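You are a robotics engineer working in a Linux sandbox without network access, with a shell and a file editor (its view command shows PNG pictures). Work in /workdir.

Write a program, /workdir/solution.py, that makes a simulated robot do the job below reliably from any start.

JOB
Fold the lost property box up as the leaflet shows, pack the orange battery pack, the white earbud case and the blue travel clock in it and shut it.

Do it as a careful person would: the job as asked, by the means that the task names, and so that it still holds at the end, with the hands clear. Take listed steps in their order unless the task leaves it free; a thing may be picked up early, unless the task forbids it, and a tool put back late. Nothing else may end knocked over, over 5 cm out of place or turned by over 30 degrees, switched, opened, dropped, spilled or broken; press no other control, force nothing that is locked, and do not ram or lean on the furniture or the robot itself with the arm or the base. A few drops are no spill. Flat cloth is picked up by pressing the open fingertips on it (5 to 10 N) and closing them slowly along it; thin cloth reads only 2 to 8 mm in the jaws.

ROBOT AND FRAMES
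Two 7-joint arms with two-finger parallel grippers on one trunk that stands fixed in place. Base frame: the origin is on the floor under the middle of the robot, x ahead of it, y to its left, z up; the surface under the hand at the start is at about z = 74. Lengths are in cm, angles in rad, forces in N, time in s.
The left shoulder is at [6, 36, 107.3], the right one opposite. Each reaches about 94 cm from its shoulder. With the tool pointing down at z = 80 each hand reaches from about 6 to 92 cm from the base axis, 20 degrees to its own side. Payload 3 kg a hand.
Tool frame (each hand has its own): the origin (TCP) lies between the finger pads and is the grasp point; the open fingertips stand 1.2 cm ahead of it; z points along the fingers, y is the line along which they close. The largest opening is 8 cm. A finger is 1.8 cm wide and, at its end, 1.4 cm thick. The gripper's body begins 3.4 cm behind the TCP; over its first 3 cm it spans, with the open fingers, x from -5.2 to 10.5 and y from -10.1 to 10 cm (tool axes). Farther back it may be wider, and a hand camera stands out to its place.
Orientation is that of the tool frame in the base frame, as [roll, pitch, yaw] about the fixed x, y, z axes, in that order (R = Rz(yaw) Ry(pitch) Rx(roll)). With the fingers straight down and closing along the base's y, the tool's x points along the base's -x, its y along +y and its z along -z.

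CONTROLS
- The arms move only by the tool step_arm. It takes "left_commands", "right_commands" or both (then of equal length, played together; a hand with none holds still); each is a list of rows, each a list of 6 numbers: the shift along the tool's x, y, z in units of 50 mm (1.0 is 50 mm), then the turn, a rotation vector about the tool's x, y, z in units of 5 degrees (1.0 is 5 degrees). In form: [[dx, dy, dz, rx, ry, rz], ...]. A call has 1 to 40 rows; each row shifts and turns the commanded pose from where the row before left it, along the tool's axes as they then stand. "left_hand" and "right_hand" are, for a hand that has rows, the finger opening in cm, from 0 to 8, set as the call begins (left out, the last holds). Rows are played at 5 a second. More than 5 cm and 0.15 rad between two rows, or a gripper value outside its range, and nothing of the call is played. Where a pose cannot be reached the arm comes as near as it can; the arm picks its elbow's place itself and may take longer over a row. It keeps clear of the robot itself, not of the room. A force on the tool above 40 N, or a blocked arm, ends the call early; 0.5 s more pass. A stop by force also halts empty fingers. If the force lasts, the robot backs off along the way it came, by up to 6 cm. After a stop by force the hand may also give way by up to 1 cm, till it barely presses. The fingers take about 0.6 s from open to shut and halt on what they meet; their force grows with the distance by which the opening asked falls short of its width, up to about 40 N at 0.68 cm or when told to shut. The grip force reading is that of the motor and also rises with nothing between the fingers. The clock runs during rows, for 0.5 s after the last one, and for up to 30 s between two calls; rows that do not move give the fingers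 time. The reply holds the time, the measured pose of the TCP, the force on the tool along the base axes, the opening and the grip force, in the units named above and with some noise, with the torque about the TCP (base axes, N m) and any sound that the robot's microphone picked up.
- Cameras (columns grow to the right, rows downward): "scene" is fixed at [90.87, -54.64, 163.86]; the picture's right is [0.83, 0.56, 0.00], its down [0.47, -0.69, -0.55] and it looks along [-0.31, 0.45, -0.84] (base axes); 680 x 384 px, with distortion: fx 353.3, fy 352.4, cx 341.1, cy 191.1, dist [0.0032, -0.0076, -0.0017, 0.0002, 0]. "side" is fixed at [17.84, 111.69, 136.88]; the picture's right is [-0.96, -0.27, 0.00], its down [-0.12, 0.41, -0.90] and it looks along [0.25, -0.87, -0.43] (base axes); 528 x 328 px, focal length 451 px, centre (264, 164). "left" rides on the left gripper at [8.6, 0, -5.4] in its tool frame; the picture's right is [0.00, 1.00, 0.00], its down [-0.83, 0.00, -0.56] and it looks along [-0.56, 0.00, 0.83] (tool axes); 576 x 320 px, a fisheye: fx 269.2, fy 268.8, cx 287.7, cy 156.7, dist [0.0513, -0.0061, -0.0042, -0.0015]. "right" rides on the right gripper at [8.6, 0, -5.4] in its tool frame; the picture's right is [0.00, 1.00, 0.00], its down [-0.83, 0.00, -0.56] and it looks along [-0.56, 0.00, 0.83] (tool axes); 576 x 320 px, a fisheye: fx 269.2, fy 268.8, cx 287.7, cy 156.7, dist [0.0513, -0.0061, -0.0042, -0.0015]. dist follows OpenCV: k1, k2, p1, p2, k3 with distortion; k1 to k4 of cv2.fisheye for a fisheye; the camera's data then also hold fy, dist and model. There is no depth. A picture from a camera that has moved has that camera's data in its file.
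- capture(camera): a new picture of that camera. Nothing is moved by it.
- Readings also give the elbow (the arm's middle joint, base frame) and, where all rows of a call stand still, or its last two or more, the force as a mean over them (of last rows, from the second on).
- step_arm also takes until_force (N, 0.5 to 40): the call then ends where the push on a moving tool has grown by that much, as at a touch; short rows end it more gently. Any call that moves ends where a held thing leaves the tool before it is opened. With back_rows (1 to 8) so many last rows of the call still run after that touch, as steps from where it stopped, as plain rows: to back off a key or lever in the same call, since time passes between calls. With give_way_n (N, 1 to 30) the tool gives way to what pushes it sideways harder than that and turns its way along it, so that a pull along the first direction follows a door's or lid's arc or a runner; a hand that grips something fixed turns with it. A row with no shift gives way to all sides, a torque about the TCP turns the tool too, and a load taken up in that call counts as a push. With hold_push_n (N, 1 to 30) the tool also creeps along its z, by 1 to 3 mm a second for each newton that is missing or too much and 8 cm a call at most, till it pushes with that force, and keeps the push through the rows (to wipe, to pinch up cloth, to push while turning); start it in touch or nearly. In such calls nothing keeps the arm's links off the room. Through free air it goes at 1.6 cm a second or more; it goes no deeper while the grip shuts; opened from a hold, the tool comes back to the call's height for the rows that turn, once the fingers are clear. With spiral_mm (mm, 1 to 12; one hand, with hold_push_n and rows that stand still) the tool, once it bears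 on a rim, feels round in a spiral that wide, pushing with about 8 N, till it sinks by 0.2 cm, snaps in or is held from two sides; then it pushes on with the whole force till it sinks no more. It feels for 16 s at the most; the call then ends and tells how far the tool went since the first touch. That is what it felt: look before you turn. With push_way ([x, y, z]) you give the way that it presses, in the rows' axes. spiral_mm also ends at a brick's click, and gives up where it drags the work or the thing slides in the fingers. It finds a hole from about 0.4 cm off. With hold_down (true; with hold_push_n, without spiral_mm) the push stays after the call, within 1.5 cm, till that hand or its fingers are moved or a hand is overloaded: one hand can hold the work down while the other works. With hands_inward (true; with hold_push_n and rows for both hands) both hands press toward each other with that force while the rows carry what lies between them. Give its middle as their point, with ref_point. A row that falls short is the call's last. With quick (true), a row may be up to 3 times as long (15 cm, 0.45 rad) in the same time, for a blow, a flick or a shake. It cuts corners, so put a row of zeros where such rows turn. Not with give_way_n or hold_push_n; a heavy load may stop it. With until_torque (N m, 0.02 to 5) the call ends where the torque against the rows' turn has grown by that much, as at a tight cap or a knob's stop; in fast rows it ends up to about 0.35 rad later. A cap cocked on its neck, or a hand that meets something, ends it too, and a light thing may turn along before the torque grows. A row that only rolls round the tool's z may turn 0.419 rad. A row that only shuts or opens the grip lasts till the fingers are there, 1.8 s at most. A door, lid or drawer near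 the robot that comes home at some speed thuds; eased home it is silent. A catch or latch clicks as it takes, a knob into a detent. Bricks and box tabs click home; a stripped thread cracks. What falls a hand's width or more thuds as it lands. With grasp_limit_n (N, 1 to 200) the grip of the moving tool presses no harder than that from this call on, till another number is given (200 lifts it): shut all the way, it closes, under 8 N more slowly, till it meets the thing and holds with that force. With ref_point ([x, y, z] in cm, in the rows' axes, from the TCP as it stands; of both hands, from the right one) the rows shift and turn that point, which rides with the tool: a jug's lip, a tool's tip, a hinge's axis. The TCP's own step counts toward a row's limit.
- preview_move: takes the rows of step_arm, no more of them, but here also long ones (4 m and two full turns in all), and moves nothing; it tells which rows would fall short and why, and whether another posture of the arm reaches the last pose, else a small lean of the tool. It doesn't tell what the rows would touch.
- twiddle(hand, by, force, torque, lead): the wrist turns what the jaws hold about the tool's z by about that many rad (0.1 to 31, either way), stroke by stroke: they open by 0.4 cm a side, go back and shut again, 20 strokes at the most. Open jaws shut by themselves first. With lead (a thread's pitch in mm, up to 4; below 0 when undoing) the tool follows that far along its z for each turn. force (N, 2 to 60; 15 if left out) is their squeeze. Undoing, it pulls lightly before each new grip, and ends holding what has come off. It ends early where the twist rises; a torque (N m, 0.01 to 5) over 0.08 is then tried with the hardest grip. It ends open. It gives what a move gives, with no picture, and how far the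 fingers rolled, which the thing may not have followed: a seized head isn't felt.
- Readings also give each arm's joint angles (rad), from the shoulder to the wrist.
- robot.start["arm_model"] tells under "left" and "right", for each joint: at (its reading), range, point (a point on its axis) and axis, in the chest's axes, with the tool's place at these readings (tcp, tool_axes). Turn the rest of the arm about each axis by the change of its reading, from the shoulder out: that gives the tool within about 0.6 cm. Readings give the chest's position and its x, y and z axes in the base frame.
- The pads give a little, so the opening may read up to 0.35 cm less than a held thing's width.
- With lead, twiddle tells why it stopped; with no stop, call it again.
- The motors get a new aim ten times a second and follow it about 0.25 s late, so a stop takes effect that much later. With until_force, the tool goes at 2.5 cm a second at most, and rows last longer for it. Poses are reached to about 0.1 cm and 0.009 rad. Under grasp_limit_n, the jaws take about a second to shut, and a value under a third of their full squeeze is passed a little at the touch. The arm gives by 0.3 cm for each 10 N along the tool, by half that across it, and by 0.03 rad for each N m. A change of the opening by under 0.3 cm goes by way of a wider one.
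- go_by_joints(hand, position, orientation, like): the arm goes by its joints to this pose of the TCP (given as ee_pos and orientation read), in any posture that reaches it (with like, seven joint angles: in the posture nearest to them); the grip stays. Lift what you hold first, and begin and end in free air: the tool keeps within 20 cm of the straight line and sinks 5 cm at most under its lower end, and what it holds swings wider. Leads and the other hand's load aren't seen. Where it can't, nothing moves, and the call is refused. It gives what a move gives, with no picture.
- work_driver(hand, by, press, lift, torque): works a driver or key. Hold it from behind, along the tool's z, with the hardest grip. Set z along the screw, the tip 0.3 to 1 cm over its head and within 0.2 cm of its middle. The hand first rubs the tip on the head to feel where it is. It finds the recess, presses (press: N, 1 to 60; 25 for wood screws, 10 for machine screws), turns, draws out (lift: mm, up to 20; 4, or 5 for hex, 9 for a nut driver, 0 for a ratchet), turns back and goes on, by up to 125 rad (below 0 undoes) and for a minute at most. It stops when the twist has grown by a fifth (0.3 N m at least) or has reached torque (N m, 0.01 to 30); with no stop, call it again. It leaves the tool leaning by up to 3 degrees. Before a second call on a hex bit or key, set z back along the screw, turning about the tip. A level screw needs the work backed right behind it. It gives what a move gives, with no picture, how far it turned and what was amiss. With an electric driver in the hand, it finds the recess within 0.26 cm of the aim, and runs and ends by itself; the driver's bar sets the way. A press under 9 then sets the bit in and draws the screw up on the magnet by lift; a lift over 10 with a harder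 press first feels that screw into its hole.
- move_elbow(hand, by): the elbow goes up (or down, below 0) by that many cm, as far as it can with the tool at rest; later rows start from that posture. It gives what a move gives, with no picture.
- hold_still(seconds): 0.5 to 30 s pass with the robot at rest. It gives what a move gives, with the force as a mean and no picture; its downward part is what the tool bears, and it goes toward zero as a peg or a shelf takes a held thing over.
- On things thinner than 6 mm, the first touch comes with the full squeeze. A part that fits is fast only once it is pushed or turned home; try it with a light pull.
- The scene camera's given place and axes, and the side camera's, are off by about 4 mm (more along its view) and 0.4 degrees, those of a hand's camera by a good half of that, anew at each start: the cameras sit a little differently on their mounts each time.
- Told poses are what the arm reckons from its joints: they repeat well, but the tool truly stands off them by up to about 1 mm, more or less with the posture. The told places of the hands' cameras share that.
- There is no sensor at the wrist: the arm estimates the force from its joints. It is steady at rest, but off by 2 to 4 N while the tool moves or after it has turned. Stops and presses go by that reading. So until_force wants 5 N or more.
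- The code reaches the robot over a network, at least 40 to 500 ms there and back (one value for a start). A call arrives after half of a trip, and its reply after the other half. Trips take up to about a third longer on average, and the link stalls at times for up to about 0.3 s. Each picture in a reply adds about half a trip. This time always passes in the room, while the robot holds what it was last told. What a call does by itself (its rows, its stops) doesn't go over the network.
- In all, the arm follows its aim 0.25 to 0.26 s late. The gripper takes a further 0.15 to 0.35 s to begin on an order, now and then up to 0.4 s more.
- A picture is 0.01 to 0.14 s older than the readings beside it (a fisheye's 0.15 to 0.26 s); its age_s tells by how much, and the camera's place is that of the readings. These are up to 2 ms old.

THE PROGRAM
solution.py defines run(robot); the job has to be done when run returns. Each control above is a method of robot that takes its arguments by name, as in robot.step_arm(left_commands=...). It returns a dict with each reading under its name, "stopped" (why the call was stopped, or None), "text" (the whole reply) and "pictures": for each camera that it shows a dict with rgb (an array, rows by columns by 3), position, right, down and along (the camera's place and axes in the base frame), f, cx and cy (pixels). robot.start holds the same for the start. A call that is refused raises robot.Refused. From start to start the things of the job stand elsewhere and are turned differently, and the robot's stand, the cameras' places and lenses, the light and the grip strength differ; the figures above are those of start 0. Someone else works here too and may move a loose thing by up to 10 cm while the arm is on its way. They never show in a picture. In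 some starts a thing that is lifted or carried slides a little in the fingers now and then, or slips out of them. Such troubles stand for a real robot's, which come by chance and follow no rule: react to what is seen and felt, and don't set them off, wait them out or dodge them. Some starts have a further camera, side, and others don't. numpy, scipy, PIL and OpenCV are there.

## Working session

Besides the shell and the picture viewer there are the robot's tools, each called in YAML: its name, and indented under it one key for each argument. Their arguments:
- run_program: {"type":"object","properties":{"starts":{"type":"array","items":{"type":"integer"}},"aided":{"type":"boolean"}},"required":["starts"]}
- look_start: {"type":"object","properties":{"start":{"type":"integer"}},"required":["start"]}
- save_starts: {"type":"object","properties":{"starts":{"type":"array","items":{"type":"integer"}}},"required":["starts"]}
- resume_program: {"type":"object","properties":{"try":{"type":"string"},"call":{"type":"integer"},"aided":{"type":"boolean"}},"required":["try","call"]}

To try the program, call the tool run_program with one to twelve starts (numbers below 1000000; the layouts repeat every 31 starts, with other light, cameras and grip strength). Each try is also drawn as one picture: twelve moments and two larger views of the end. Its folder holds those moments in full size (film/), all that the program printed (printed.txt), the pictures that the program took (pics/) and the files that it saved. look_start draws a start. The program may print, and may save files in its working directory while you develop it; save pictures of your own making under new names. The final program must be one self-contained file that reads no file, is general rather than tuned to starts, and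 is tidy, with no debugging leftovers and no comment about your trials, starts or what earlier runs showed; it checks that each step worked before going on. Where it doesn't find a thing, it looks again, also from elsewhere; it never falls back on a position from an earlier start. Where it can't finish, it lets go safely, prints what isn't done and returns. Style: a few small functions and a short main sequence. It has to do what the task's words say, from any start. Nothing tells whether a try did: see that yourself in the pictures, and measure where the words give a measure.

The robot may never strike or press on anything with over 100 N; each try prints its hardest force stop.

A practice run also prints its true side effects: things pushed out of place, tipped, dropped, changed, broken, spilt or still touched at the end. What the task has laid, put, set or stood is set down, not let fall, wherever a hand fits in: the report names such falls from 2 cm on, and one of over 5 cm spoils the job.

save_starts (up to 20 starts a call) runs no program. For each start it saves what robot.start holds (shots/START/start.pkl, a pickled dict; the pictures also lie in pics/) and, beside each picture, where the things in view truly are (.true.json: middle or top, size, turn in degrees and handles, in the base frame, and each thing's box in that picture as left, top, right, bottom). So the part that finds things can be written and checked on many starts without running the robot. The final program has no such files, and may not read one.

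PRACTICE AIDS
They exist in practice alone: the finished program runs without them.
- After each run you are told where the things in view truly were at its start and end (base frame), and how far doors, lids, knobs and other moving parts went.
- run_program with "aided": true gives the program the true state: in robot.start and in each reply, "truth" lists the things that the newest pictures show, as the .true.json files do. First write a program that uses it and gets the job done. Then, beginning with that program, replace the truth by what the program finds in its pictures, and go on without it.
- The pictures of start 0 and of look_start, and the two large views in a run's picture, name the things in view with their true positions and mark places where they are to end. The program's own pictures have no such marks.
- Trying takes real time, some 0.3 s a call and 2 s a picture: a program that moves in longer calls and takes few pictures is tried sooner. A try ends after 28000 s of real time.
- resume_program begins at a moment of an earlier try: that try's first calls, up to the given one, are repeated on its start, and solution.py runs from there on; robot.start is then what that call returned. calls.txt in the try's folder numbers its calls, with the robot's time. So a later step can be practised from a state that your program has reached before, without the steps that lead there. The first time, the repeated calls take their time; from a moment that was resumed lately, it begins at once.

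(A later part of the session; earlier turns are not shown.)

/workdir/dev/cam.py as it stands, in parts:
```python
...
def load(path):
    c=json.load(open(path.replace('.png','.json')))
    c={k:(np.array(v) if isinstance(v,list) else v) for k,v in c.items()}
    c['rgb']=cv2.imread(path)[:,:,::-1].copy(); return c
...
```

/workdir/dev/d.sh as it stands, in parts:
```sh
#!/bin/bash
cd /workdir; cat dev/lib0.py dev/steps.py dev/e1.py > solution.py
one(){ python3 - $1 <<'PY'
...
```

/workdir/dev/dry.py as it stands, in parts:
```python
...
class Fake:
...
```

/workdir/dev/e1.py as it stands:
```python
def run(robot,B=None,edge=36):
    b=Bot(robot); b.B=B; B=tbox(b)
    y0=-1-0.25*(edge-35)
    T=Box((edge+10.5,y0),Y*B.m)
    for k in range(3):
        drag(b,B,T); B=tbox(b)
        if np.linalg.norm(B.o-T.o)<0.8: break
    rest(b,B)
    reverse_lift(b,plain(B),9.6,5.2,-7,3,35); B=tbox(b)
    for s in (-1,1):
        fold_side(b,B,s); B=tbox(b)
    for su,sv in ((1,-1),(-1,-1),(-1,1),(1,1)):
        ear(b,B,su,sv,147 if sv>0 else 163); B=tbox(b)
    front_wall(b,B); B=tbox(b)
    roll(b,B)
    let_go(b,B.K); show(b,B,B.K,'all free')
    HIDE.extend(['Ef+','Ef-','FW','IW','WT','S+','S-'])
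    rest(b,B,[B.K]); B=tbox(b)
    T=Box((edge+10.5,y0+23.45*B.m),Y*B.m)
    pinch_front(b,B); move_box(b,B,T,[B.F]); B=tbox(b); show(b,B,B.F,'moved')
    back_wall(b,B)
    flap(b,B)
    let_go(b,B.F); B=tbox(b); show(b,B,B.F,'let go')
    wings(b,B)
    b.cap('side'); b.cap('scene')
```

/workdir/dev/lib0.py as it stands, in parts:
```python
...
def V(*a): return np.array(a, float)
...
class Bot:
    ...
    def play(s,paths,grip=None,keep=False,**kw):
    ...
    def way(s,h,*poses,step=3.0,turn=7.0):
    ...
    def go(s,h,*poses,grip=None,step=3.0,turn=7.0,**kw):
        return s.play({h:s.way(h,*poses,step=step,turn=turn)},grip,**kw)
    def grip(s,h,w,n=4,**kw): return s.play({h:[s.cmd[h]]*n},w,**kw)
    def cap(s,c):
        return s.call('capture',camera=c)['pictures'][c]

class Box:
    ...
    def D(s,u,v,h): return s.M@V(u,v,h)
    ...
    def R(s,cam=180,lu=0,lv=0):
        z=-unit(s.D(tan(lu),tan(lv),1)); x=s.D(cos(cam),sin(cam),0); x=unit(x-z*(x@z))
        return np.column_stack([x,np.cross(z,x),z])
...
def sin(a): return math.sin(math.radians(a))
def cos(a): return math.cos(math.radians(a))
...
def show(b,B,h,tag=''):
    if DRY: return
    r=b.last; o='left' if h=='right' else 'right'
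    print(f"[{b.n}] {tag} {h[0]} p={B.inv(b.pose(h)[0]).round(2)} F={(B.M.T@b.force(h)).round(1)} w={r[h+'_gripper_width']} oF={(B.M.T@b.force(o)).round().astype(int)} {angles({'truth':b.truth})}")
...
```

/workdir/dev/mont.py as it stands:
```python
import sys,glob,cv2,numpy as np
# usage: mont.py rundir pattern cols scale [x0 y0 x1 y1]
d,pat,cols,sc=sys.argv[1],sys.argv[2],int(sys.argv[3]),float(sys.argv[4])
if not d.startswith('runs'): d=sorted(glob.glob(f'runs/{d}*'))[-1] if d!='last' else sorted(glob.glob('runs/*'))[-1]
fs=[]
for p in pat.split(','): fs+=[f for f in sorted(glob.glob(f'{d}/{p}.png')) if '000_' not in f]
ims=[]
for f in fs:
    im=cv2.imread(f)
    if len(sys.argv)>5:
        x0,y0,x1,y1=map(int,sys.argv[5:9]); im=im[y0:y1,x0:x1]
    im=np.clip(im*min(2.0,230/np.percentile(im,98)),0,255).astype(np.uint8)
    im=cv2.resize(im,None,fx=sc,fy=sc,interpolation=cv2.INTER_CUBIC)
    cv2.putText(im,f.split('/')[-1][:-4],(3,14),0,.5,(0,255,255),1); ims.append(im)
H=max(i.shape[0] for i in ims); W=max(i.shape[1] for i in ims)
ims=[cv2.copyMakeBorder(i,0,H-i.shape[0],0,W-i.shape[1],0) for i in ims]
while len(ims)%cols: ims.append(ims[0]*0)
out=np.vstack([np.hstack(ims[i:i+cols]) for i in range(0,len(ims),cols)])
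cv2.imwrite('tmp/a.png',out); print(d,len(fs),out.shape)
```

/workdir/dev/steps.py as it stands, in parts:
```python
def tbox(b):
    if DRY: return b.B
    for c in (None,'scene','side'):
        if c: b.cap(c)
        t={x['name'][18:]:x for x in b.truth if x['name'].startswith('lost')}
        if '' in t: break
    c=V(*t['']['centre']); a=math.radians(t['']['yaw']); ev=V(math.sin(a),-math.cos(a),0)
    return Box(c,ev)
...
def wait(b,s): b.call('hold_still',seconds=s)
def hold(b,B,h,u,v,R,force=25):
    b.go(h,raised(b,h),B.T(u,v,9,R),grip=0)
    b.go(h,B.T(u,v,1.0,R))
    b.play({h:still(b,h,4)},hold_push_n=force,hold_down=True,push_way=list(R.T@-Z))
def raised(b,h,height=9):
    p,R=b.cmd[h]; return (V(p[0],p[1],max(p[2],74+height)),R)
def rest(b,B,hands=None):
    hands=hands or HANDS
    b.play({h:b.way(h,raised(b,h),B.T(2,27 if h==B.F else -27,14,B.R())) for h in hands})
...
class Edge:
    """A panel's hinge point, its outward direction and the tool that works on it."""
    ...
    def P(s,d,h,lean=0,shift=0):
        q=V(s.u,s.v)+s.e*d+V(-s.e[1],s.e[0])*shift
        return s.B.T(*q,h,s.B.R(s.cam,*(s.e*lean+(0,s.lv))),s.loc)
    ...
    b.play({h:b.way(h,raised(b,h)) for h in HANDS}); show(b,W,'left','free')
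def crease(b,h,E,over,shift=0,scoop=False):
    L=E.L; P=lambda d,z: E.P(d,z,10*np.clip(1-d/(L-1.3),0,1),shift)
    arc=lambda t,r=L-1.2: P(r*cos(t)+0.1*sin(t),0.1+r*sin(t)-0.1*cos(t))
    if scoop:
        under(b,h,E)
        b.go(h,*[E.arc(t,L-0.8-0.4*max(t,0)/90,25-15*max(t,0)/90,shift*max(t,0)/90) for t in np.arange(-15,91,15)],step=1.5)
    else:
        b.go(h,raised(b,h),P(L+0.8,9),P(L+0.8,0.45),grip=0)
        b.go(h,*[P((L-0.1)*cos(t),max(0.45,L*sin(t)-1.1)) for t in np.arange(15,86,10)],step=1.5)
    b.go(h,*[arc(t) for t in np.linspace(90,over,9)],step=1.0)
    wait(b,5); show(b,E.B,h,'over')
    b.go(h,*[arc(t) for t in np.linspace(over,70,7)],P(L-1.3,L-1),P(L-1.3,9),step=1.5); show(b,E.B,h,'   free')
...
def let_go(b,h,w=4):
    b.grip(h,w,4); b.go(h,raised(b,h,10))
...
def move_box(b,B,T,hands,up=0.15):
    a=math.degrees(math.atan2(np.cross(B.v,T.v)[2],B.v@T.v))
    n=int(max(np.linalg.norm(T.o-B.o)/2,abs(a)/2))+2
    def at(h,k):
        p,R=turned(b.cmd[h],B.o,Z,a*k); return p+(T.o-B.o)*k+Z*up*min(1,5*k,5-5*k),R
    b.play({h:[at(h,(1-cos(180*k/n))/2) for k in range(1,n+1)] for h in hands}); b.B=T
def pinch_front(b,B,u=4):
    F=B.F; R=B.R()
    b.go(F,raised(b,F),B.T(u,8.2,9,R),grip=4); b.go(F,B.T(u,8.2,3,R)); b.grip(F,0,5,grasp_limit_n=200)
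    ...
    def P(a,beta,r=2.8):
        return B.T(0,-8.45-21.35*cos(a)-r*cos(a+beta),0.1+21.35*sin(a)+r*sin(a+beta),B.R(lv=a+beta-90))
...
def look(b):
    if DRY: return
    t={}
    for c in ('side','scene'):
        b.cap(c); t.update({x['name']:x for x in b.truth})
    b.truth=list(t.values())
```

```bash
cd /workdir; cat runs/027_start0/printed.txt; tail -30 runs/027_start0/calls.txt | cut -c1-150; ls runs/027_start0 runs/027_start0/film runs/027_start0/pics; ls runs/003_start0/pics
```

```text
[3] tilted l p=[2.15 8.29 8.29] F=[-1.4  1.1 -1.6] w=0.63 oF=[1 1 3] box=46.0,22.1,180,z77.2,t18
[5] scooped r p=[  4.01 -34.58   3.25] F=[ 2.6 -0.4  3.6] w=0.0 oF=[-2  2 -2] LID=5 box=46.5,22.2,180
[10] raised r p=[ 3.91 -6.75 23.41] F=[ 2.8 -1.1  3.1] w=0.0 oF=[-1  2 -3] LID=22 box=46.5,22.1,-180
[14] free r p=[  3.97 -39.76  26.63] F=[1.6 1.8 3. ] w=0.0 oF=[ 0  0 -2] BW=30 box=46.5,22.1,180
[19] pinched r p=[  0.03 -27.26  17.11] F=[-0.3  0.1 -0.1] w=0.12 oF=[-2  1 -2] FL=-2 LID=9 box=46.5,22.1,180
[23] over r p=[ -0.07 -27.71   4.21] F=[ 1.3 -0.3 -0.4] w=0.12 oF=[-2  2 -2] FL=119 LID=2 box=46.5,22.2,180
[28] free r p=[  0.11 -30.62  14.04] F=[ 0.6 -1.4 -1.4] w=4.98 oF=[ 0  1 -2] FL=69 LID=5 box=46.5,22.1,180
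[32] let go l p=[ 4.07  8.31 10.05] F=[-0.2  0.9 -2.6] w=4.02 oF=[ 0 -1 -1] FL=69 LID=5 box=46.5,22.1,180
[39] reverse l p=[-9.34  1.97 14.57] F=[ 2.1  0.1 -1.6] w=0.0 oF=[-5 -4 26] FL=69 W+=39 W-=3 box=49.0,22.1,-180,z80.6,t39
[42] free l p=[-17.95   2.03   8.94] F=[ 5.   1.6 -2.4] w=0.0 oF=[ 1 -1  2] FL=69 LID=3 W+=13 box=46.6,22.2,180
[50] over r p=[ 7.18 -2.88  2.39] F=[ 1.3 -0.2  1.5] w=0.0 oF=[ 0  8 25] FL=69 W+=161 box=46.7,22.1,180,z74.2,t1
[51]    free r p=[13.3  -2.9  10.07] F=[1.  0.2 0.3] w=0.0 oF=[ 0  8 25] FL=69 W+=94 box=46.7,22.1,180,z74.2,t1
  !![58] left hand out of reach, approached as far as the arm can: row 4 (row 4: the arm would meet the other arm; short by 0.5 cm and 0.0 rad)
   q [0.553, 0.415, 0.093, 2.491, -1.183, 0.009, -1.33] [0.11, 0.681, 0.422, 2.119, -0.586, 0.431, -1.787]
149 375.1 s step_arm
150 376.5 s step_arm
151 376.7 s capture
152 376.9 s capture
153 380.8 s step_arm
154 386.9 s step_arm
155 389.3 s step_arm
156 391.0 s step_arm
157 392.4 s step_arm
158 401.1 s step_arm
159 404.7 s hold_still
160 411.8 s step_arm
161 414.2 s step_arm
162 415.9 s step_arm
163 420.4 s step_arm
164 422.9 s step_arm
165 424.6 s step_arm
166 426.0 s step_arm
167 428.8 s step_arm
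168 431.3 s step_arm
169 433.7 s step_arm
170 439.4 s hold_still
171 443.0 s step_arm
172 447.5 s step_arm
173 450.7 s step_arm
174 452.4 s step_arm
175 453.8 s step_arm
176 458.5 s step_arm
177 461.2 s step_arm
178 462.7 s step_arm
runs/027_start0:
calls.txt
film
film.png
pics
printed.txt
solution.py

runs/027_start0/film:
00_0s.png
01_23s.png
02_57s.png
03_84s.png
04_112s.png
05_146s.png
06_199s.png
07_253s.png
08_317s.png
09_347s.png
10_377s.png
11_463s.png

runs/027_start0/pics:
157_scene.json
157_scene.png
164_side.json
164_side.png
165_scene.json
165_scene.png
168_side.json
168_side.png
169_scene.json
169_scene.png
173_side.json
173_side.png
174_scene.json
174_scene.png
177_side.json
177_side.png
178_scene.json
178_scene.png
182_side.json
182_side.png
183_scene.json
183_scene.png
186_side.json
186_side.png
187_scene.json
187_scene.png
000_left.json
000_left.png
000_right.json
000_right.png
000_scene.json
000_scene.png
000_side.json
000_side.png
003_left.json
003_left.png
006_left.json
006_left.png
008_left.json
008_left.png
010_left.json
010_left.png
013_left.json
013_left.png
015_left.json
015_left.png
017_left.json
017_left.png
020_left.json
020_left.png
```

View /workdir/start0/pics/000_scene.png

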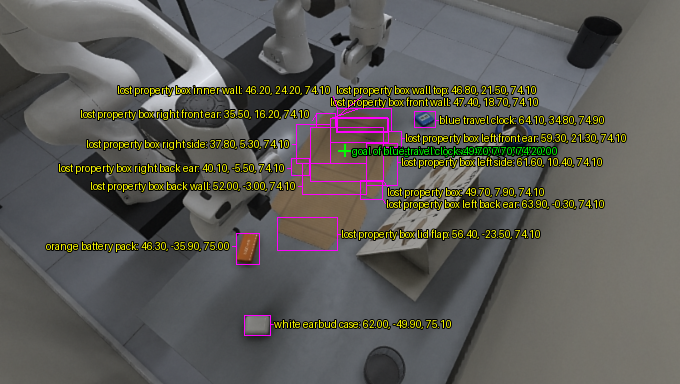

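```bash
cd /workdir; python3 dev/mont.py 003 'pics/*_left' 2 1.3; cp tmp/a.png tmp/b.png; python3 - <<'E'
import cv2
a=cv2.imread('runs/027_start0/film/11_463s.png'); print(a.shape)
E
```

```text
runs/003_start0 8 (1664, 1498, 3)
(400, 640, 3)
```

View /workdir/tmp/b.png

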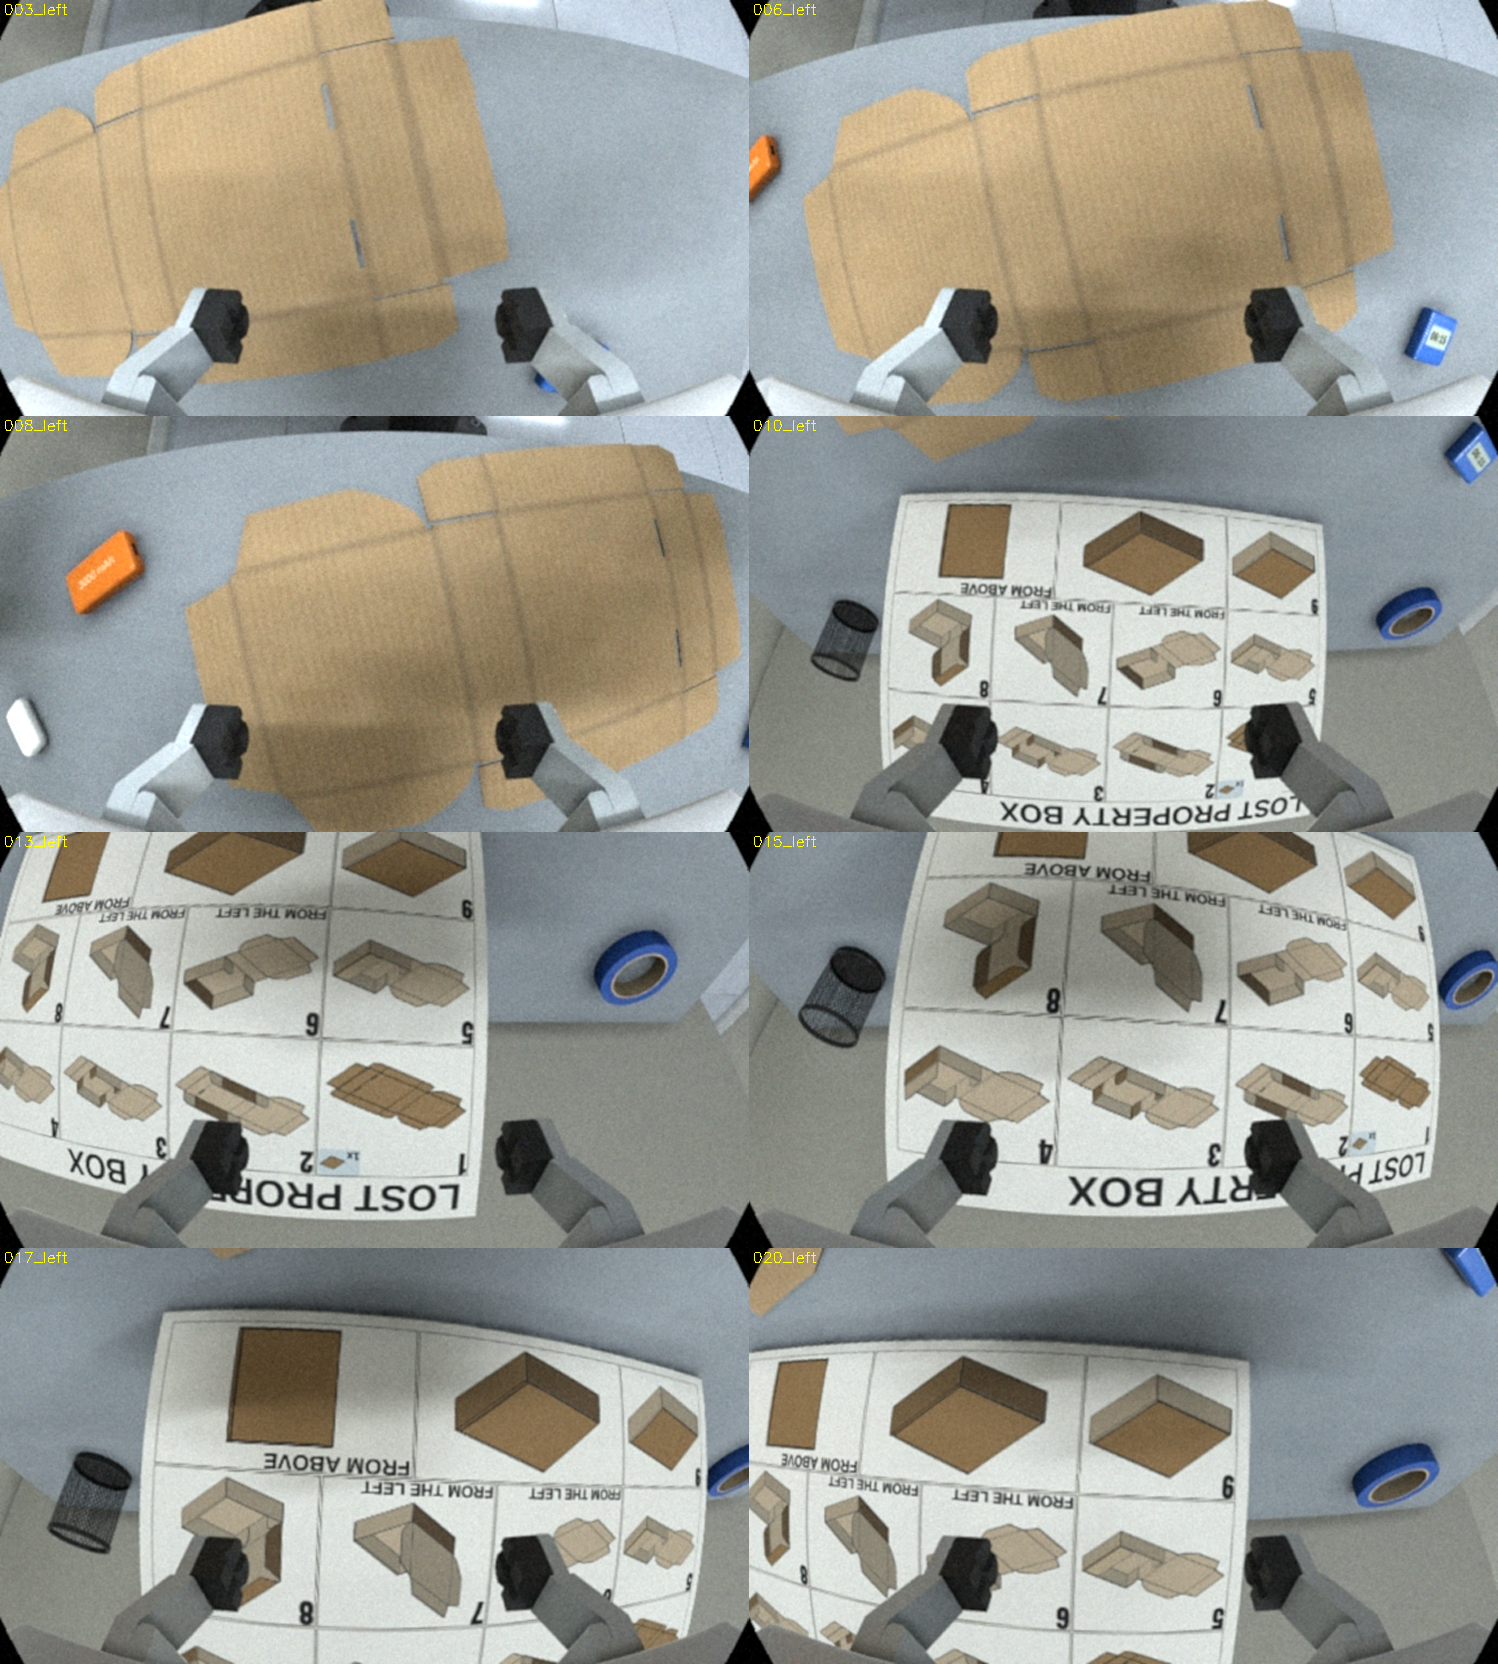

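```bash
cd /workdir; cat runs/026_start0/printed.txt | cut -c1-170; python3 - <<'E'
import json
t=json.load(open('shots/0/pics/000_scene.true.json'))
for x in (t if isinstance(t,list) else t['things']): print({k:v for k,v in x.items() if k!='box'})
E
```

```text
[3] dragged l p=[ 1.96 11.08  1.42] F=[0.3 5.  7.9] w=0.0 oF=[3 2 7] box=47.4,-0.7,-175
[7] dragged l p=[ 2.06 11.06  1.4 ] F=[-1.3  1.8  5.3] w=0.0 oF=[ 4 -1  7] box=46.9,-1.2,-178
[16] reverse l p=[-11.2    2.99  14.3 ] F=[ 4.8 -1.  -2.8] w=0.0 oF=[-8 -3 24] BW=11 LID=4 S+=34 S-=6 W+=4 box=48.7,-1.0,-179,z79.5,t34
[19] free l p=[-19.09   3.03   8.98] F=[ 5.3  0.2 -0.7] w=0.0 oF=[0 1 3] S+=11 box=47.0,-1.0,-179
[27] over l p=[-6.94  7.32  2.78] F=[0.6 0.7 6. ] w=0.0 oF=[-3 -2 26] Eb-=-52 Ef-=-49 S+=11 S-=156 box=47.2,-0.9,180
[28]    free l p=[-14.23   7.4    9.69] F=[ 4.7  0.9 -1.3] w=0.0 oF=[-4 -1 27] Eb-=-26 Ef-=-19 S+=11 S-=91 box=47.2,-0.9,180
[37] over r p=[ 7.   -7.28  2.82] F=[ 0.4 -1.5  7.6] w=0.0 oF=[-4  6 24] Eb+=-51 Ef+=-52 Ef-=-19 S+=156 S-=90 box=47.0,-1.0,179
[38]    free r p=[14.14 -7.34  9.44] F=[-1.2 -0.7  0.5] w=0.0 oF=[-5  7 27] Eb+=-20 Eb-=-26 Ef+=-25 Ef-=-19 S+=90 S-=90 box=47.0,-1.0,179
[50]    ear r p=[  8.04 -12.47   8.96] F=[-0.1 -0.4  2. ] w=0.0 oF=[ 3  2 -2] Eb+=92 Eb-=-26 Ef+=-25 S+=85 S-=90 box=47.0,-1.1,179
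[61]    ear r p=[ -7.55 -11.92   8.93] F=[ 1.6 -0.1  2.8] w=0.0 oF=[ 0  1 -3] Eb+=92 Eb-=94 Ef-=-20 S+=85 S-=85 box=47.1,-1.1,179
[72]    ear l p=[-7.64 11.96  8.89] F=[2.3 2.3 0.4] w=0.0 oF=[0 1 4] Eb+=92 Eb-=94 Ef+=-25 Ef-=82 S-=85 box=47.1,-1.1,179
[83]    ear l p=[ 7.99 12.45  8.98] F=[ 1.8  1.5 -2.4] w=0.0 oF=[ 1 -1  3] Eb+=92 Eb-=93 Ef+=84 Ef-=82 S+=85 box=47.0,-1.1,179
[89] tilted r p=[ 7.34 -6.34 10.04] F=[0.6 1.5 3.4] w=0.15 oF=[ 3  3 -2] Eb+=92 Eb-=93 Ef+=84 S+=91 S-=85 box=46.4,-1.1,179,z77.3,t16
[91] scooped l p=[ 7.   19.3   3.19] F=[ 3.3  2.3 -2.9] w=0.0 oF=[1 1 3] Eb+=92 Eb-=93 Ef+=84 Ef-=82 FW=14 IW=7 S+=90 WT=7 box=46.8,-1.1,180
[93] up l p=[ 7.01  9.39 10.28] F=[ 2.7  1.8 -1.1] w=0.0 oF=[1 1 3] Eb+=92 Eb-=93 Ef+=90 Ef-=89 FW=88 IW=5 S+=90 WT=6 box=46.9,-1.0,179
[94] free l p=[ 7.   18.51 10.07] F=[ 2.7  0.8 -2.1] w=0.0 oF=[1 2 4] Eb+=92 Eb-=93 Ef+=88 Ef-=82 FW=47 S+=90 box=46.9,-1.0,179
[111] shut l p=[-1.    8.28  3.18] F=[-1.4 -0.4 -1.5] w=0.63 oF=[2 1 4] Eb+=92 Eb-=93 Ef+=90 Ef-=90 FW=90 IW=105 S+=90 S-=90 WT=75 box=47.0,-1.0,179
[113] free l p=[-1.    8.23  9.95] F=[ 0.1  1.2 -2.1] w=3.03 oF=[ 2 -1  4] Eb+=92 Eb-=93 Ef+=90 Ef-=90 FW=90 IW=96 S+=90 S-=90 WT=83 box=46.9,-1.1,179
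[115] all free r p=[ 9.66 -6.24 10.06] F=[ 1.  -0.9  2.3] w=3.96 oF=[-1  1 -1] Eb+=92 Eb-=93 Ef+=90 Ef-=90 FW=90 IW=96 S+=90 S-=90 WT=83 box=46.9,-1.1,179
[120] moved l p=[4.09 8.29 4.23] F=[-0.4  1.  -3.1] w=0.63 oF=[ 2 -1 -1] Eb+=92 Eb-=93 box=46.5,22.1,180
[123] tilted l p=[2.13 8.21 8.3 ] F=[-1.6  1.3 -2.1] w=0.63 oF=[1 1 2] Eb+=92 box=46.0,22.1,180,z77.2,t18
[125] scooped r p=[  3.92 -34.57   3.25] F=[ 1.3 -0.1  2.8] w=0.0 oF=[-2  1 -1] Eb+=92 LID=5 box=46.5,22.3,179
[128] raised r p=[  3.77 -10.05  22.81] F=[0.5 1.6 4.9] w=0.0 oF=[-3  2 -1] Eb+=91 LID=13 box=46.5,22.2,180
[131] up r p=[ 4.3  -9.84  8.22] F=[ -2.1 -10.6  15.1] w=0.0 oF=[-2  9 -2] BW=41 Eb+=91 Eb-=93 LID=90 box=46.6,22.5,-179
[133] free r p=[  3.98 -39.23  26.37] F=[2.  1.5 3.5] w=0.0 oF=[-1  1 -1] BW=31 Eb+=91 Eb-=93 FL=-25 box=46.5,22.2,-180
[137] pinched r p=[  0.05 -25.42  18.88] F=[ 1.8  0.  -0.1] w=0.0 oF=[ 0  0 -1] Eb+=91 FL=-25 LID=48 box=46.5,22.2,180
[140] over r p=[ -0.05 -27.72   4.25] F=[ 0.8 -0.8 -0.8] w=0.0 oF=[-1  0 -1] BW=39 Eb+=91 Eb-=93 LID=60 box=46.5,22.2,180
[144] free r p=[  0.   -30.7   14.02] F=[-0.1  1.  -0.4] w=5.04 oF=[ 0  0 -1] BW=33 Eb+=91 FL=-24 LID=50 box=46.5,22.2,180
[146] let go l p=[4.06 8.3  9.99] F=[-1.3  0.3 -2.6] w=4.02 oF=[ 1 -1  1] Eb+=91 FL=-24 LID=50 box=46.5,22.2,180
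[153] reverse l p=[-9.42  2.   14.67] F=[ 3.9 -0.7  0.3] w=0.0 oF=[-8 -4 24] BW=18 Eb+=91 Eb-=92 FL=-24 LID=20 box=37.3,25.6,-153,z76.6,t17
[156] free l p=[-18.03   1.96   9.01] F=[ 3.2 -1.4 -1.1] w=0.0 oF=[3 0 2] BW=17 Eb+=91 Eb-=92 FL=-24 LID=23 box=37.1,26.0,-153
[164] over r p=[ 7.16 -2.9   2.32] F=[ 0.3 -1.2  0.6] w=0.0 oF=[ 1  9 25] BW=17 Eb+=91 Eb-=92 box=37.3,25.7,-154,z76.5,t17
[165]    free r p=[13.28 -2.9  10.21] F=[3.6 1.8 0.1] w=0.0 oF=[ 2  9 24] BW=17 Eb+=91 Eb-=92 box=37.3,25.7,-154,z76.5,t17
  !![170] left hand out of reach, approached as far as the arm can: row 2 (row 2: the arm would meet the other arm; short by 0.6 cm and 0.105 rad)
   q [0.642, -0.014, 0.251, 2.749, -0.009, 0.408, -0.723] [0.058, 0.934, 0.668, 1.794, -0.82, 0.709, -2.068]
{'name': 'lost property box', 'centre': [49.7, 7.9, 74.1], 'size': [19.2, 16.9, 0.2], 'yaw': -168.0, 'tilt': 0, 'foot_top_z': [74.0, 74.2]}
{'name': 'orange battery pack', 'centre': [46.3, -35.9, 75.0], 'size': [8.2, 4.2, 2.0], 'yaw': 118.0, 'tilt': 0, 'foot_top_z': [74.0, 76.0]}
{'name': 'lost property box inside', 'top': [49.7, 7.7, 74.2], 'size': [16.6, 13.6], 'yaw': -168.0}
{'name': 'white earbud case', 'centre': [62.0, -49.9, 75.1], 'size': [5.8, 4.4, 2.2], 'yaw': -145.0, 'tilt': 0, 'foot_top_z': [74.0, 76.2]}
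{'name': 'blue travel clock', 'centre': [64.1, 34.8, 74.9], 'size': [5.2, 5.2, 1.8], 'yaw': 67.0, 'tilt': 0, 'foot_top_z': [74.0, 75.8]}
{'name': 'lost property box front wall', 'centre': [47.4, 18.7, 74.1], 'moves': 'turns', 'axis': [0.98, 0.21, 0.0], 'pivot': [47.9, 16.1, 74.1], 'now': -0.0, 'shut_open': [90.0, 0.0]}
{'name': 'lost property box wall top', 'centre': [46.8, 21.5, 74.1], 'moves': 'turns', 'axis': [0.98, 0.21, 0.0], 'pivot': [46.8, 21.2, 74.1], 'now': -0.0, 'shut_open': [90.0, 0.0]}
{'name': 'lost property box inner wall', 'centre': [46.2, 24.2, 74.1], 'handles': [[45.8, 25.9, 74.1]], 'moves': 'turns', 'axis': [0.98, 0.21, 0.0], 'pivot': [46.7, 21.7, 74.1], 'now': -0.0, 'shut_open': [90.0, 0.0]}
{'name': 'lost property box left front ear', 'centre': [59.3, 21.3, 74.1], 'handles': [[57.8, 23.3, 74.1]], 'moves': 'turns', 'axis': [0.98, 0.21, 0.0], 'pivot': [60.0, 18.5, 74.1], 'now': -0.0, 'shut_open': [90.0, 0.0]}
{'name': 'lost property box right front ear', 'centre': [35.5, 16.2, 74.1], 'handles': [[35.4, 18.5, 74.1]], 'moves': 'turns', 'axis': [0.98, 0.21, 0.0], 'pivot': [36.0, 13.3, 74.1], 'now': -0.0, 'shut_open': [90.0, 0.0]}
{'name': 'lost property box left side', 'centre': [61.6, 10.4, 74.1], 'moves': 'turns', 'axis': [0.21, -0.98, 0.0], 'pivot': [59.1, 9.9, 74.1], 'now': 0.0, 'shut_open': [90.0, 0.0]}
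{'name': 'lost property box right side', 'centre': [37.8, 5.3, 74.1], 'moves': 'turns', 'axis': [-0.21, 0.98, 0.0], 'pivot': [40.3, 5.8, 74.1], 'now': 0.0, 'shut_open': [90.0, 0.0]}
{'name': 'lost property box lid flap', 'centre': [56.4, -23.5, 74.1], 'handles': [[56.8, -25.0, 74.1]], 'moves': 'turns', 'axis': [-0.98, -0.21, 0.0], 'pivot': [56.0, -21.3, 74.1], 'now': 0.0, 'shut_open': [90.0, 0.0]}
{'name': 'lost property box back wall', 'centre': [52.0, -3.0, 74.1], 'moves': 'turns', 'axis': [-0.98, -0.21, 0.0], 'pivot': [51.5, -0.4, 74.1], 'now': -0.0, 'shut_open': [90.0, 0.0]}
{'name': 'lost property box left back ear', 'centre': [63.9, -0.3, 74.1], 'handles': [[63.3, -2.6, 74.1]], 'moves': 'turns', 'axis': [-0.98, -0.21, 0.0], 'pivot': [63.4, 2.4, 74.1], 'now': 0.0, 'shut_open': [90.0, 0.0]}
{'name': 'lost property box right back ear', 'centre': [40.1, -5.5, 74.1], 'handles': [[41.0, -7.4, 74.1]], 'moves': 'turns', 'axis': [-0.98, -0.21, 0.0], 'pivot': [39.5, -2.8, 74.1], 'now': 0.0, 'shut_open': [90.0, 0.0]}
```

```bash
cd /workdir; python3 - <<'E'
import re
s=open('dev/steps.py').read()
s=s.replace("def crease(b,h,E,over,shift=0,scoop=False):\n    L=E.L; P=lambda d,z: E.P(d,z,10*np.clip(1-d/(L-1.3),0,1),shift)",
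"def crease(b,h,E,over,shift=0,scoop=False,end=10):\n    L=E.L; P=lambda d,z: E.P(d,z,end*np.clip(1-d/(L-1.3),0,1),shift)")
s=s.replace("25-15*max(t,0)/90,shift","25-(25-end)*max(t,0)/90,shift")
s+='''
def near_wing(b,W,over=160):
    F,K=W.F,W.K
    b.play({K:b.way(K,raised(b,K,13),W.T(4,-10,14,W.R(230)),W.T(-9,-10,14,W.R(300))),F:b.way(F,raised(b,F,12),W.T(0,14,13,W.R(120)),W.T(6.5,9,12,W.R(100,4,8)))})
    hold(b,W,F,6.5,7.5,W.R(100,4,9))
    crease(b,K,Edge(W,-9.2,-3,180,4.5,0,-2),over,0,True,19)
def pick(b,h,name):
    b.cap('scene'); t=next(x for x in b.truth if x['name']==name)
    c=V(*t['centre']); a=(t['yaw']+90)%180+90
    W=Box(c,Y); R=W.R(a)
    b.go(h,raised(b,h,14),W.T(0,0,12,R),grip=7); b.go(h,W.T(0,0,0.7,R)); b.grip(h,0,5)
    b.go(h,raised(b,h,11)); return b.last[h+'_gripper_width']
def pack(b,B,h,name,u,v):
    w=pick(b,h,name)
    b.go(h,B.T(u,v,9,B.R()),B.T(u,v,2.5,B.R())); b.go(h,B.T(u,v,1.2,B.R()),step=0.3); b.grip(h,w+0.9,4); show(b,B,h,name)
    b.go(h,raised(b,h,11))
'''
open('dev/steps.py','w').write(s)
open('dev/e1.py','w').write('''def run(robot,B=None,edge=36):
    b=Bot(robot); b.B=B; B=tbox(b)
    HIDE.extend(['Ef+','Ef-','FW','IW','WT','S+','S-'])
    W=Box(B.P(0,-23.45,0),B.v)
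    near_wing(b,W)
    b.play({B.K:b.way(B.K,raised(b,B.K,14),W.T(-5,-14,15,W.R(270)),W.T(0,-20,15,W.R())),B.F:b.way(B.F,raised(b,B.F,12),W.T(0,25,13,W.R()))})
    B=tbox(b); look(b); show(b,B,B.F,'wings')
    if DRY: return
    T=Box((edge+14,8*B.m),Y*B.m)
    pinch_front(b,B); move_box(b,B,T,[B.F]); let_go(b,B.F); rest(b,B,[B.F]); B=tbox(b); show(b,B,B.F,'moved')
    pack(b,B,'left','blue travel clock',-4.6,1.7); rest(b,B,[B.F])
    pack(b,B,'right','white earbud case',4.4,1.9)
    pack(b,B,'right','orange battery pack',0,-3.6)
    b.go('right',B.T(0,-30,20,B.R())); look(b); show(b,B,B.F,'packed')
''')
E
cat dev/lib0.py dev/steps.py dev/e1.py > solution.py
python3 - <<'PY'
import sys; sys.path.insert(0,'dev'); sys.path.insert(0,'.')
import dry, solution as S
S.DRY=True
for edge in (35,53):
    print('edge',edge); S.run(dry.Fake(edge),S.Box((edge+10.5,22-0.15*(edge-35)),S.Y),edge)
PY
```

```text
edge 35
DRY[5] crease:163 under:148 clear=1.43(2,)/20
edge 53
DRY[5] crease:163 under:148 clear=1.88(2,)/20
DRY[9] near_wing:272 crease:170 clear=1.96(14,)/15
```

```bash
cd /workdir; ls runs | tail -2; tail -25 solution.py
```

```text
026_start0
027_start0
    crease(b,K,Edge(W,-9.2,-3,180,4.5,0,-2),over,0,True,19)
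def pick(b,h,name):
    b.cap('scene'); t=next(x for x in b.truth if x['name']==name)
    c=V(*t['centre']); a=(t['yaw']+90)%180+90
    W=Box(c,Y); R=W.R(a)
    b.go(h,raised(b,h,14),W.T(0,0,12,R),grip=7); b.go(h,W.T(0,0,0.7,R)); b.grip(h,0,5)
    b.go(h,raised(b,h,11)); return b.last[h+'_gripper_width']
def pack(b,B,h,name,u,v):
    w=pick(b,h,name)
    b.go(h,B.T(u,v,9,B.R()),B.T(u,v,2.5,B.R())); b.go(h,B.T(u,v,1.2,B.R()),step=0.3); b.grip(h,w+0.9,4); show(b,B,h,name)
    b.go(h,raised(b,h,11))
def run(robot,B=None,edge=36):
    b=Bot(robot); b.B=B; B=tbox(b)
    HIDE.extend(['Ef+','Ef-','FW','IW','WT','S+','S-'])
    W=Box(B.P(0,-23.45,0),B.v)
    near_wing(b,W)
    b.play({B.K:b.way(B.K,raised(b,B.K,14),W.T(-5,-14,15,W.R(270)),W.T(0,-20,15,W.R())),B.F:b.way(B.F,raised(b,B.F,12),W.T(0,25,13,W.R()))})
    B=tbox(b); look(b); show(b,B,B.F,'wings')
    if DRY: return
    T=Box((edge+14,8*B.m),Y*B.m)
    pinch_front(b,B); move_box(b,B,T,[B.F]); let_go(b,B.F); rest(b,B,[B.F]); B=tbox(b); show(b,B,B.F,'moved')
    pack(b,B,'left','blue travel clock',-4.6,1.7); rest(b,B,[B.F])
    pack(b,B,'right','white earbud case',4.4,1.9)
    pack(b,B,'right','orange battery pack',0,-3.6)
    b.go('right',B.T(0,-30,20,B.R())); look(b); show(b,B,B.F,'packed')
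```

resume_program:
  try: "027_start0"
  call: 171
  aided: true

```text
start 0: the program ran to its end; ended at 563 s after 50 calls; force stops 0; side effects: none; picture: runs/028_start0/film.png
truly, at the start (base frame, cm): lost property box middle [49.7, 7.9, 74.1], turned -168.0 degrees; orange battery pack middle [46.3, -35.9, 75.0], turned 118.0 degrees; lost property box inside top [49.7, 7.7, 74.2], turned -168.0 degrees; white earbud case middle [62.0, -49.9, 75.1], turned -145.0 degrees; blue travel clock middle [64.1, 34.8, 74.9], turned 67.0 degrees; lost property box front wall middle [47.4, 18.7, 74.1], turned to -0.0 degrees (shut 90.0, open 0.0); lost property box wall top middle [46.8, 21.5, 74.1], turned to -0.0 degrees (shut 90.0, open 0.0); lost property box inner wall middle [46.2, 24.2, 74.1], turned to -0.0 degrees (shut 90.0, open 0.0); lost property box left front ear middle [59.3, 21.3, 74.1], turned to -0.0 degrees (shut 90.0, open 0.0); lost property box right front ear middle [35.5, 16.2, 74.1], turned to -0.0 degrees (shut 90.0, open 0.0); lost property box left side middle [61.6, 10.4, 74.1], turned to 0.0 degrees (shut 90.0, open 0.0); lost property box right side middle [37.8, 5.3, 74.1], turned to 0.0 degrees (shut 90.0, open 0.0); lost property box lid flap middle [56.4, -23.5, 74.1], turned to 0.0 degrees (shut 90.0, open 0.0); lost property box back wall middle [52.0, -3.0, 74.1], turned to -0.0 degrees (shut 90.0, open 0.0); lost property box left back ear middle [63.9, -0.3, 74.1], turned to 0.0 degrees (shut 90.0, open 0.0); lost property box right back ear middle [40.1, -5.5, 74.1], turned to 0.0 degrees (shut 90.0, open 0.0)
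truly, at the end (base frame, cm): lost property box middle [50.1, 7.9, 74.1], turned -180.0 degrees; orange battery pack middle [50.0, 4.3, 75.2], turned 180.0 degrees; lost property box inside top [50.1, 7.8, 74.2], turned -180.0 degrees; white earbud case middle [54.4, 9.8, 75.3], turned 180.0 degrees; blue travel clock middle [45.4, 9.7, 75.1], turned 0.0 degrees; lost property box lid flap middle [50.2, -22.6, 77.3], turned to 68.4 degrees (shut 90.0, open 0.0); lost property box wall top middle [50.1, 16.2, 79.3], turned to 83.9 degrees (shut 90.0, open 0.0); lost property box right lid wing middle [41.1, -14.1, 76.7], turned to 94.2 degrees (shut 90.0, open 0.0); lost property box lid middle [50.2, -13.8, 74.7], turned to 2.9 degrees (shut 90.0, open 0.0); lost property box left lid wing middle [59.3, -14.0, 76.7], turned to 94.3 degrees (shut 90.0, open 0.0); lost property box front wall middle [50.1, 16.4, 76.7], turned to 89.5 degrees (shut 90.0, open 0.0); lost property box inner wall middle [50.1, 15.9, 76.8], turned to 95.3 degrees (shut 90.0, open 0.0); lost property box left front ear middle [56.8, 16.2, 76.7], turned to 89.6 degrees (shut 90.0, open 0.0); lost property box right front ear middle [43.4, 16.2, 76.7], turned to 89.6 degrees (shut 90.0, open 0.0); lost property box back wall middle [50.1, -3.1, 74.1], turned to 0.7 degrees (shut 90.0, open 0.0); lost property box right back ear middle [43.3, -0.2, 76.7], turned to 92.9 degrees (shut 90.0, open 0.0)
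truly, parts that move: lost property box front wall turns from 90 (shut) to 0 (open) degrees: -0 at the start, -0 to 90.3 on the way, 89.5 at the end; lost property box wall top turns from 90 (shut) to 0 (open) degrees: -0 at the start, -0 to 84.3 on the way, 83.9 at the end; lost property box inner wall turns from 90 (shut) to 0 (open) degrees: -0 at the start, -0 to 97.1 on the way, 95.3 at the end; lost property box left front ear turns from 90 (shut) to 0 (open) degrees: -0 at the start, -0 to 89.8 on the way, 89.6 at the end; lost property box right front ear turns from 90 (shut) to 0 (open) degrees: -0 at the start, -0 to 89.6 on the way, 89.6 at the end; lost property box left side turns from 90 (shut) to 0 (open) degrees: 0 at the start, 0 to 90.1 on the way, 89.9 at the end; lost property box right side turns from 90 (shut) to 0 (open) degrees: 0 at the start, 0 to 90.2 on the way, 90 at the end; lost property box lid flap turns from 90 (shut) to 0 (open) degrees: 0 at the start, -2.4 to 119.2 on the way, 68.4 at the end
[8] over r p=[-7.32 -3.07  2.18] F=[ 1.6 -1.3  7.5] w=0.0 oF=[-4  3 26] Eb+=91 Eb-=93 FL=68 W+=94 W-=161 box=46.6,21.9,-180
[9]    free r p=[-13.28  -3.02  10.12] F=[ 1.1 -0.7  2.7] w=0.0 oF=[-3  3 25] Eb+=91 Eb-=93 FL=68 W+=94 W-=94 box=46.6,21.9,-180
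[12] wings l p=[ 0.3   1.75 12.97] F=[-0.7  0.9 -1.4] w=0.0 oF=[ 0  0 -1] Eb+=91 Eb-=93 FL=68 LID=2 box=46.5,22.0,-180
[19] moved l p=[-1.69 41.11 15.13] F=[-0.3  0.1 -1.9] w=4.02 oF=[3 0 0] Eb+=91 Eb-=93 FL=68 LID=3 W+=94 W-=94 box=50.1,7.9,-180
[27] blue travel clock l p=[-4.64  1.77  2.41] F=[-1.5 -0.1 -1.3] w=6.0 oF=[ 3  0 -1] Eb+=91 Eb-=93 FL=68 W-=94 box=50.1,7.9,-180
[37] white earbud case r p=[4.36 1.91 2.38] F=[ 1.5 -0.1 -0.5] w=5.22 oF=[-1  2 -3] Eb+=91 Eb-=93 LID=3 W+=94 box=50.1,7.9,-180
[46] orange battery pack r p=[-0.04 -3.63  2.41] F=[ 0.9  0.7 -0.4] w=5.04 oF=[-1  2 -2] Eb+=91 Eb-=93 LID=3 W-=94 box=50.1,7.9,-180
[50] packed l p=[ 1.88 27.05 15.08] F=[-1.7  1.6 -2.5] w=6.0 oF=[ 1 -1  1] Eb+=91 Eb-=93 FL=68 LID=3 W+=94 W-=94 box=50.1,7.9,-180
```

```bash
cd /workdir
tail -3 runs/028_start0/calls.txt; ls runs/028_start0/pics | tail -4; python3 - <<'E'
import cv2,glob,numpy as np
fs=sorted(glob.glob('runs/028_start0/pics/*.png'))[-2:]
ims=[cv2.imread(f) for f in fs]; print(fs)
out=[]
for f,im in zip(fs,ims):
    im=im[60:300,200:520] if 'scene' in f else im[60:300,100:420]
    out.append(cv2.resize(np.clip(im*1.5,0,255).astype(np.uint8),None,fx=2,fy=2,interpolation=cv2.INTER_CUBIC))
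cv2.imwrite('tmp/a.png',np.hstack(out))
E
```

```text
219 562.2 s step_arm
220 562.4 s capture
221 562.6 s capture
262_side.json
262_side.png
263_scene.json
263_scene.png
['runs/028_start0/pics/262_side.png', 'runs/028_start0/pics/263_scene.png']
```

View /workdir/tmp/a.png

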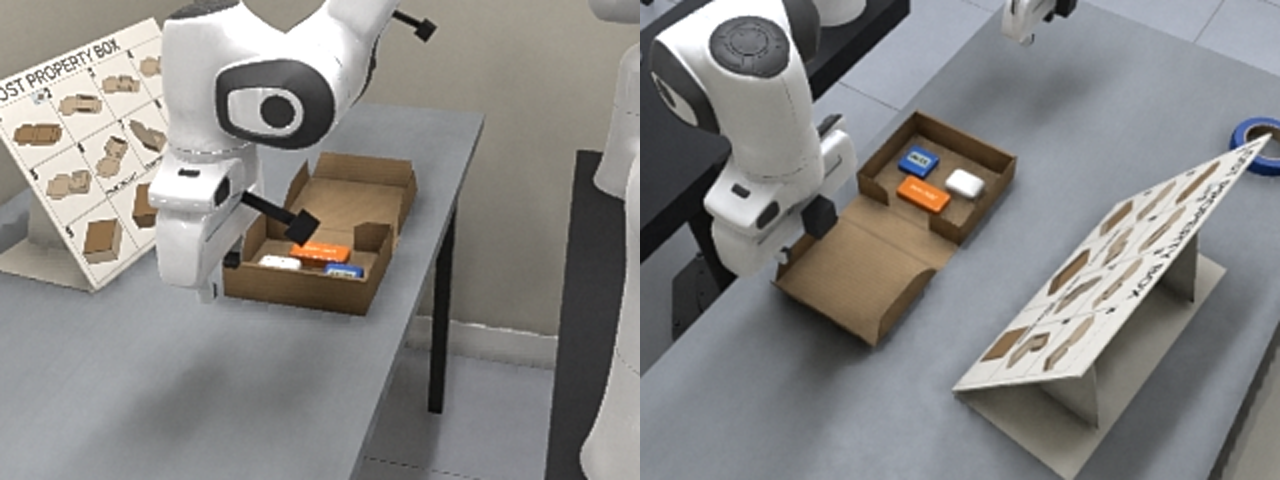

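```bash
cd /workdir; cat >> dev/steps.py <<'E'
def chain(al,r,off=0,bw=None):
    a=min(90,0.76*al) if bw is None else bw
    return V(-8.45-5.23*cos(a)-r*cos(al)-off*sin(al),0.1+5.23*sin(a)+r*sin(al)-off*cos(al))
def raise_lid(b,B,top=75,fl=68):
    K=B.K
    def P(al,r=2.9):
        return B.T(0,*(chain(al,16.2)+r*V(-cos(al+fl),sin(al+fl))),B.R(lv=al+fl-90),(0,0,0))
    b.go(K,raised(b,K,14),P(2,9),grip=6); b.go(K,P(2)); b.grip(K,0,5); show(b,B,K,'pinched')
    b.go(K,*[P(t) for t in np.linspace(2,top,12)]); wait(b,3); look(b); show(b,B,K,'raised')
    b.go(K,*[P(t) for t in np.linspace(top,32,7)]); b.grip(K,5); b.go(K,P(32,10)); look(b); show(b,B,K,'free')
def shut(b,B):
    F,K=B.F,B.K
    def top(al,r,lean): return B.T(3,*chain(al,r,0.1),B.R(270,lv=-lean),(-0.9,0,1.2))
    def front(al,fl,r,lean=32): return B.T(-3,*(chain(al,16.2)+r*V(-cos(al+fl),sin(al+fl))+0.1*V(-sin(al+fl),-cos(al+fl))),B.R(90,lv=lean),(-0.9,0,1.2))
    b.go(K,B.T(3,-36,24,B.R(230)),B.T(3,-36,14,B.R(270,lv=-30)),top(16,21,42),top(16,14.5,42),grip=0)
    b.go(K,*[top(t,np.interp(t,[20,60,100],[14.5,14,13.5]),np.interp(t,[100,150],[42,30])) for t in np.linspace(20,100,11)],step=2); look(b); show(b,B,K,'upright')
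    b.go(K,*[top(t,13.5,np.interp(t,[100,150],[42,30])) for t in np.linspace(100,130,6)],step=2); look(b); show(b,B,K,'130')
    b.go(K,*[top(t,13.5,np.interp(t,[100,150],[42,30])) for t in np.linspace(130,157,6)],step=2); look(b); show(b,B,K,'157')
    b.go(F,B.T(-3,20,14,B.R(90,lv=10)),front(157,35,3.3),grip=0)
    b.go(F,*[front(157,t,3.3) for t in np.linspace(45,110,7)],step=1); look(b); show(b,B,F,'tucked')
    ts=np.linspace(157,167,6)
    b.play({K:[top(t,13.5,30-(t-157)) for t in ts],F:[front(t,110-(t-157),3.3-0.13*(t-157)) for t in ts]}); look(b); show(b,B,F,'entered')
    b.go(F,b.cmd[F][0]+B.D(0,8,5))
    b.go(K,*[top(t,13.5,20-(t-167)) for t in np.linspace(167,180,12)]); wait(b,3); look(b); show(b,B,K,'home')
    b.go(K,b.cmd[K][0]+Z*2,step=0.3); b.go(K,b.cmd[K][0]+B.D(0,-10,10)); look(b); show(b,B,K,'free'); wait(b,20); look(b); show(b,B,K,'later')
E
cat > dev/e1.py <<'E'
def run(robot,B=None,edge=36):
    b=Bot(robot); b.B=B; B=tbox(b)
    HIDE.extend(['Ef+','Ef-','IW','WT'])
    raise_lid(b,B); B=tbox(b)
    shut(b,B)
E
cat dev/lib0.py dev/steps.py dev/e1.py > solution.py
python3 - <<'PY'
import sys; sys.path.insert(0,'dev'); sys.path.insert(0,'.')
import dry, solution as S
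S.DRY=True
for edge in (35,53):
    print('edge',edge); S.run(dry.Fake(edge),S.Box((edge+14,8),S.Y),edge)
PY
```

```text
edge 35
DRY[4] run:311 raise_lid:291 links=-4.94(33, (0, 0))/34 clear=-4.40(33,)/34
DRY[6] run:311 raise_lid:292 links=-4.94(0, (0, 0))/25 clear=-4.40(0,)/25
DRY[12] run:312 shut:299 clear=1.45(15,)/16
DRY[13] run:312 shut:300 links=2.36(15, (0, 2))/16 clear=-3.96(15,)/16
DRY[14] run:312 shut:301 links=2.09(18, (2, 2))/19 clear=-2.85(0,)/19
DRY[15] run:312 shut:302 links=-0.82(6, (2, 2))/7
DRY[16] run:312 shut:304 links=-1.16(3, (2, 2))/6 clear=1.60(5,)/6
DRY[17] run:312 shut:305 links=0.60(0, (2, 2))/6 clear=1.98(0,)/6
edge 53
DRY[4] run:311 raise_lid:291 links=1.21(33, (0, 2))/34 clear=-3.41(33,)/34
DRY[6] run:311 raise_lid:292 links=1.21(0, (0, 2))/25 clear=-3.41(0,)/25
DRY[16] run:312 shut:304 links=0.56(5, (2, 2))/6 clear=1.60(5,)/6
DRY[17] run:312 shut:305 clear=1.98(0,)/6
```

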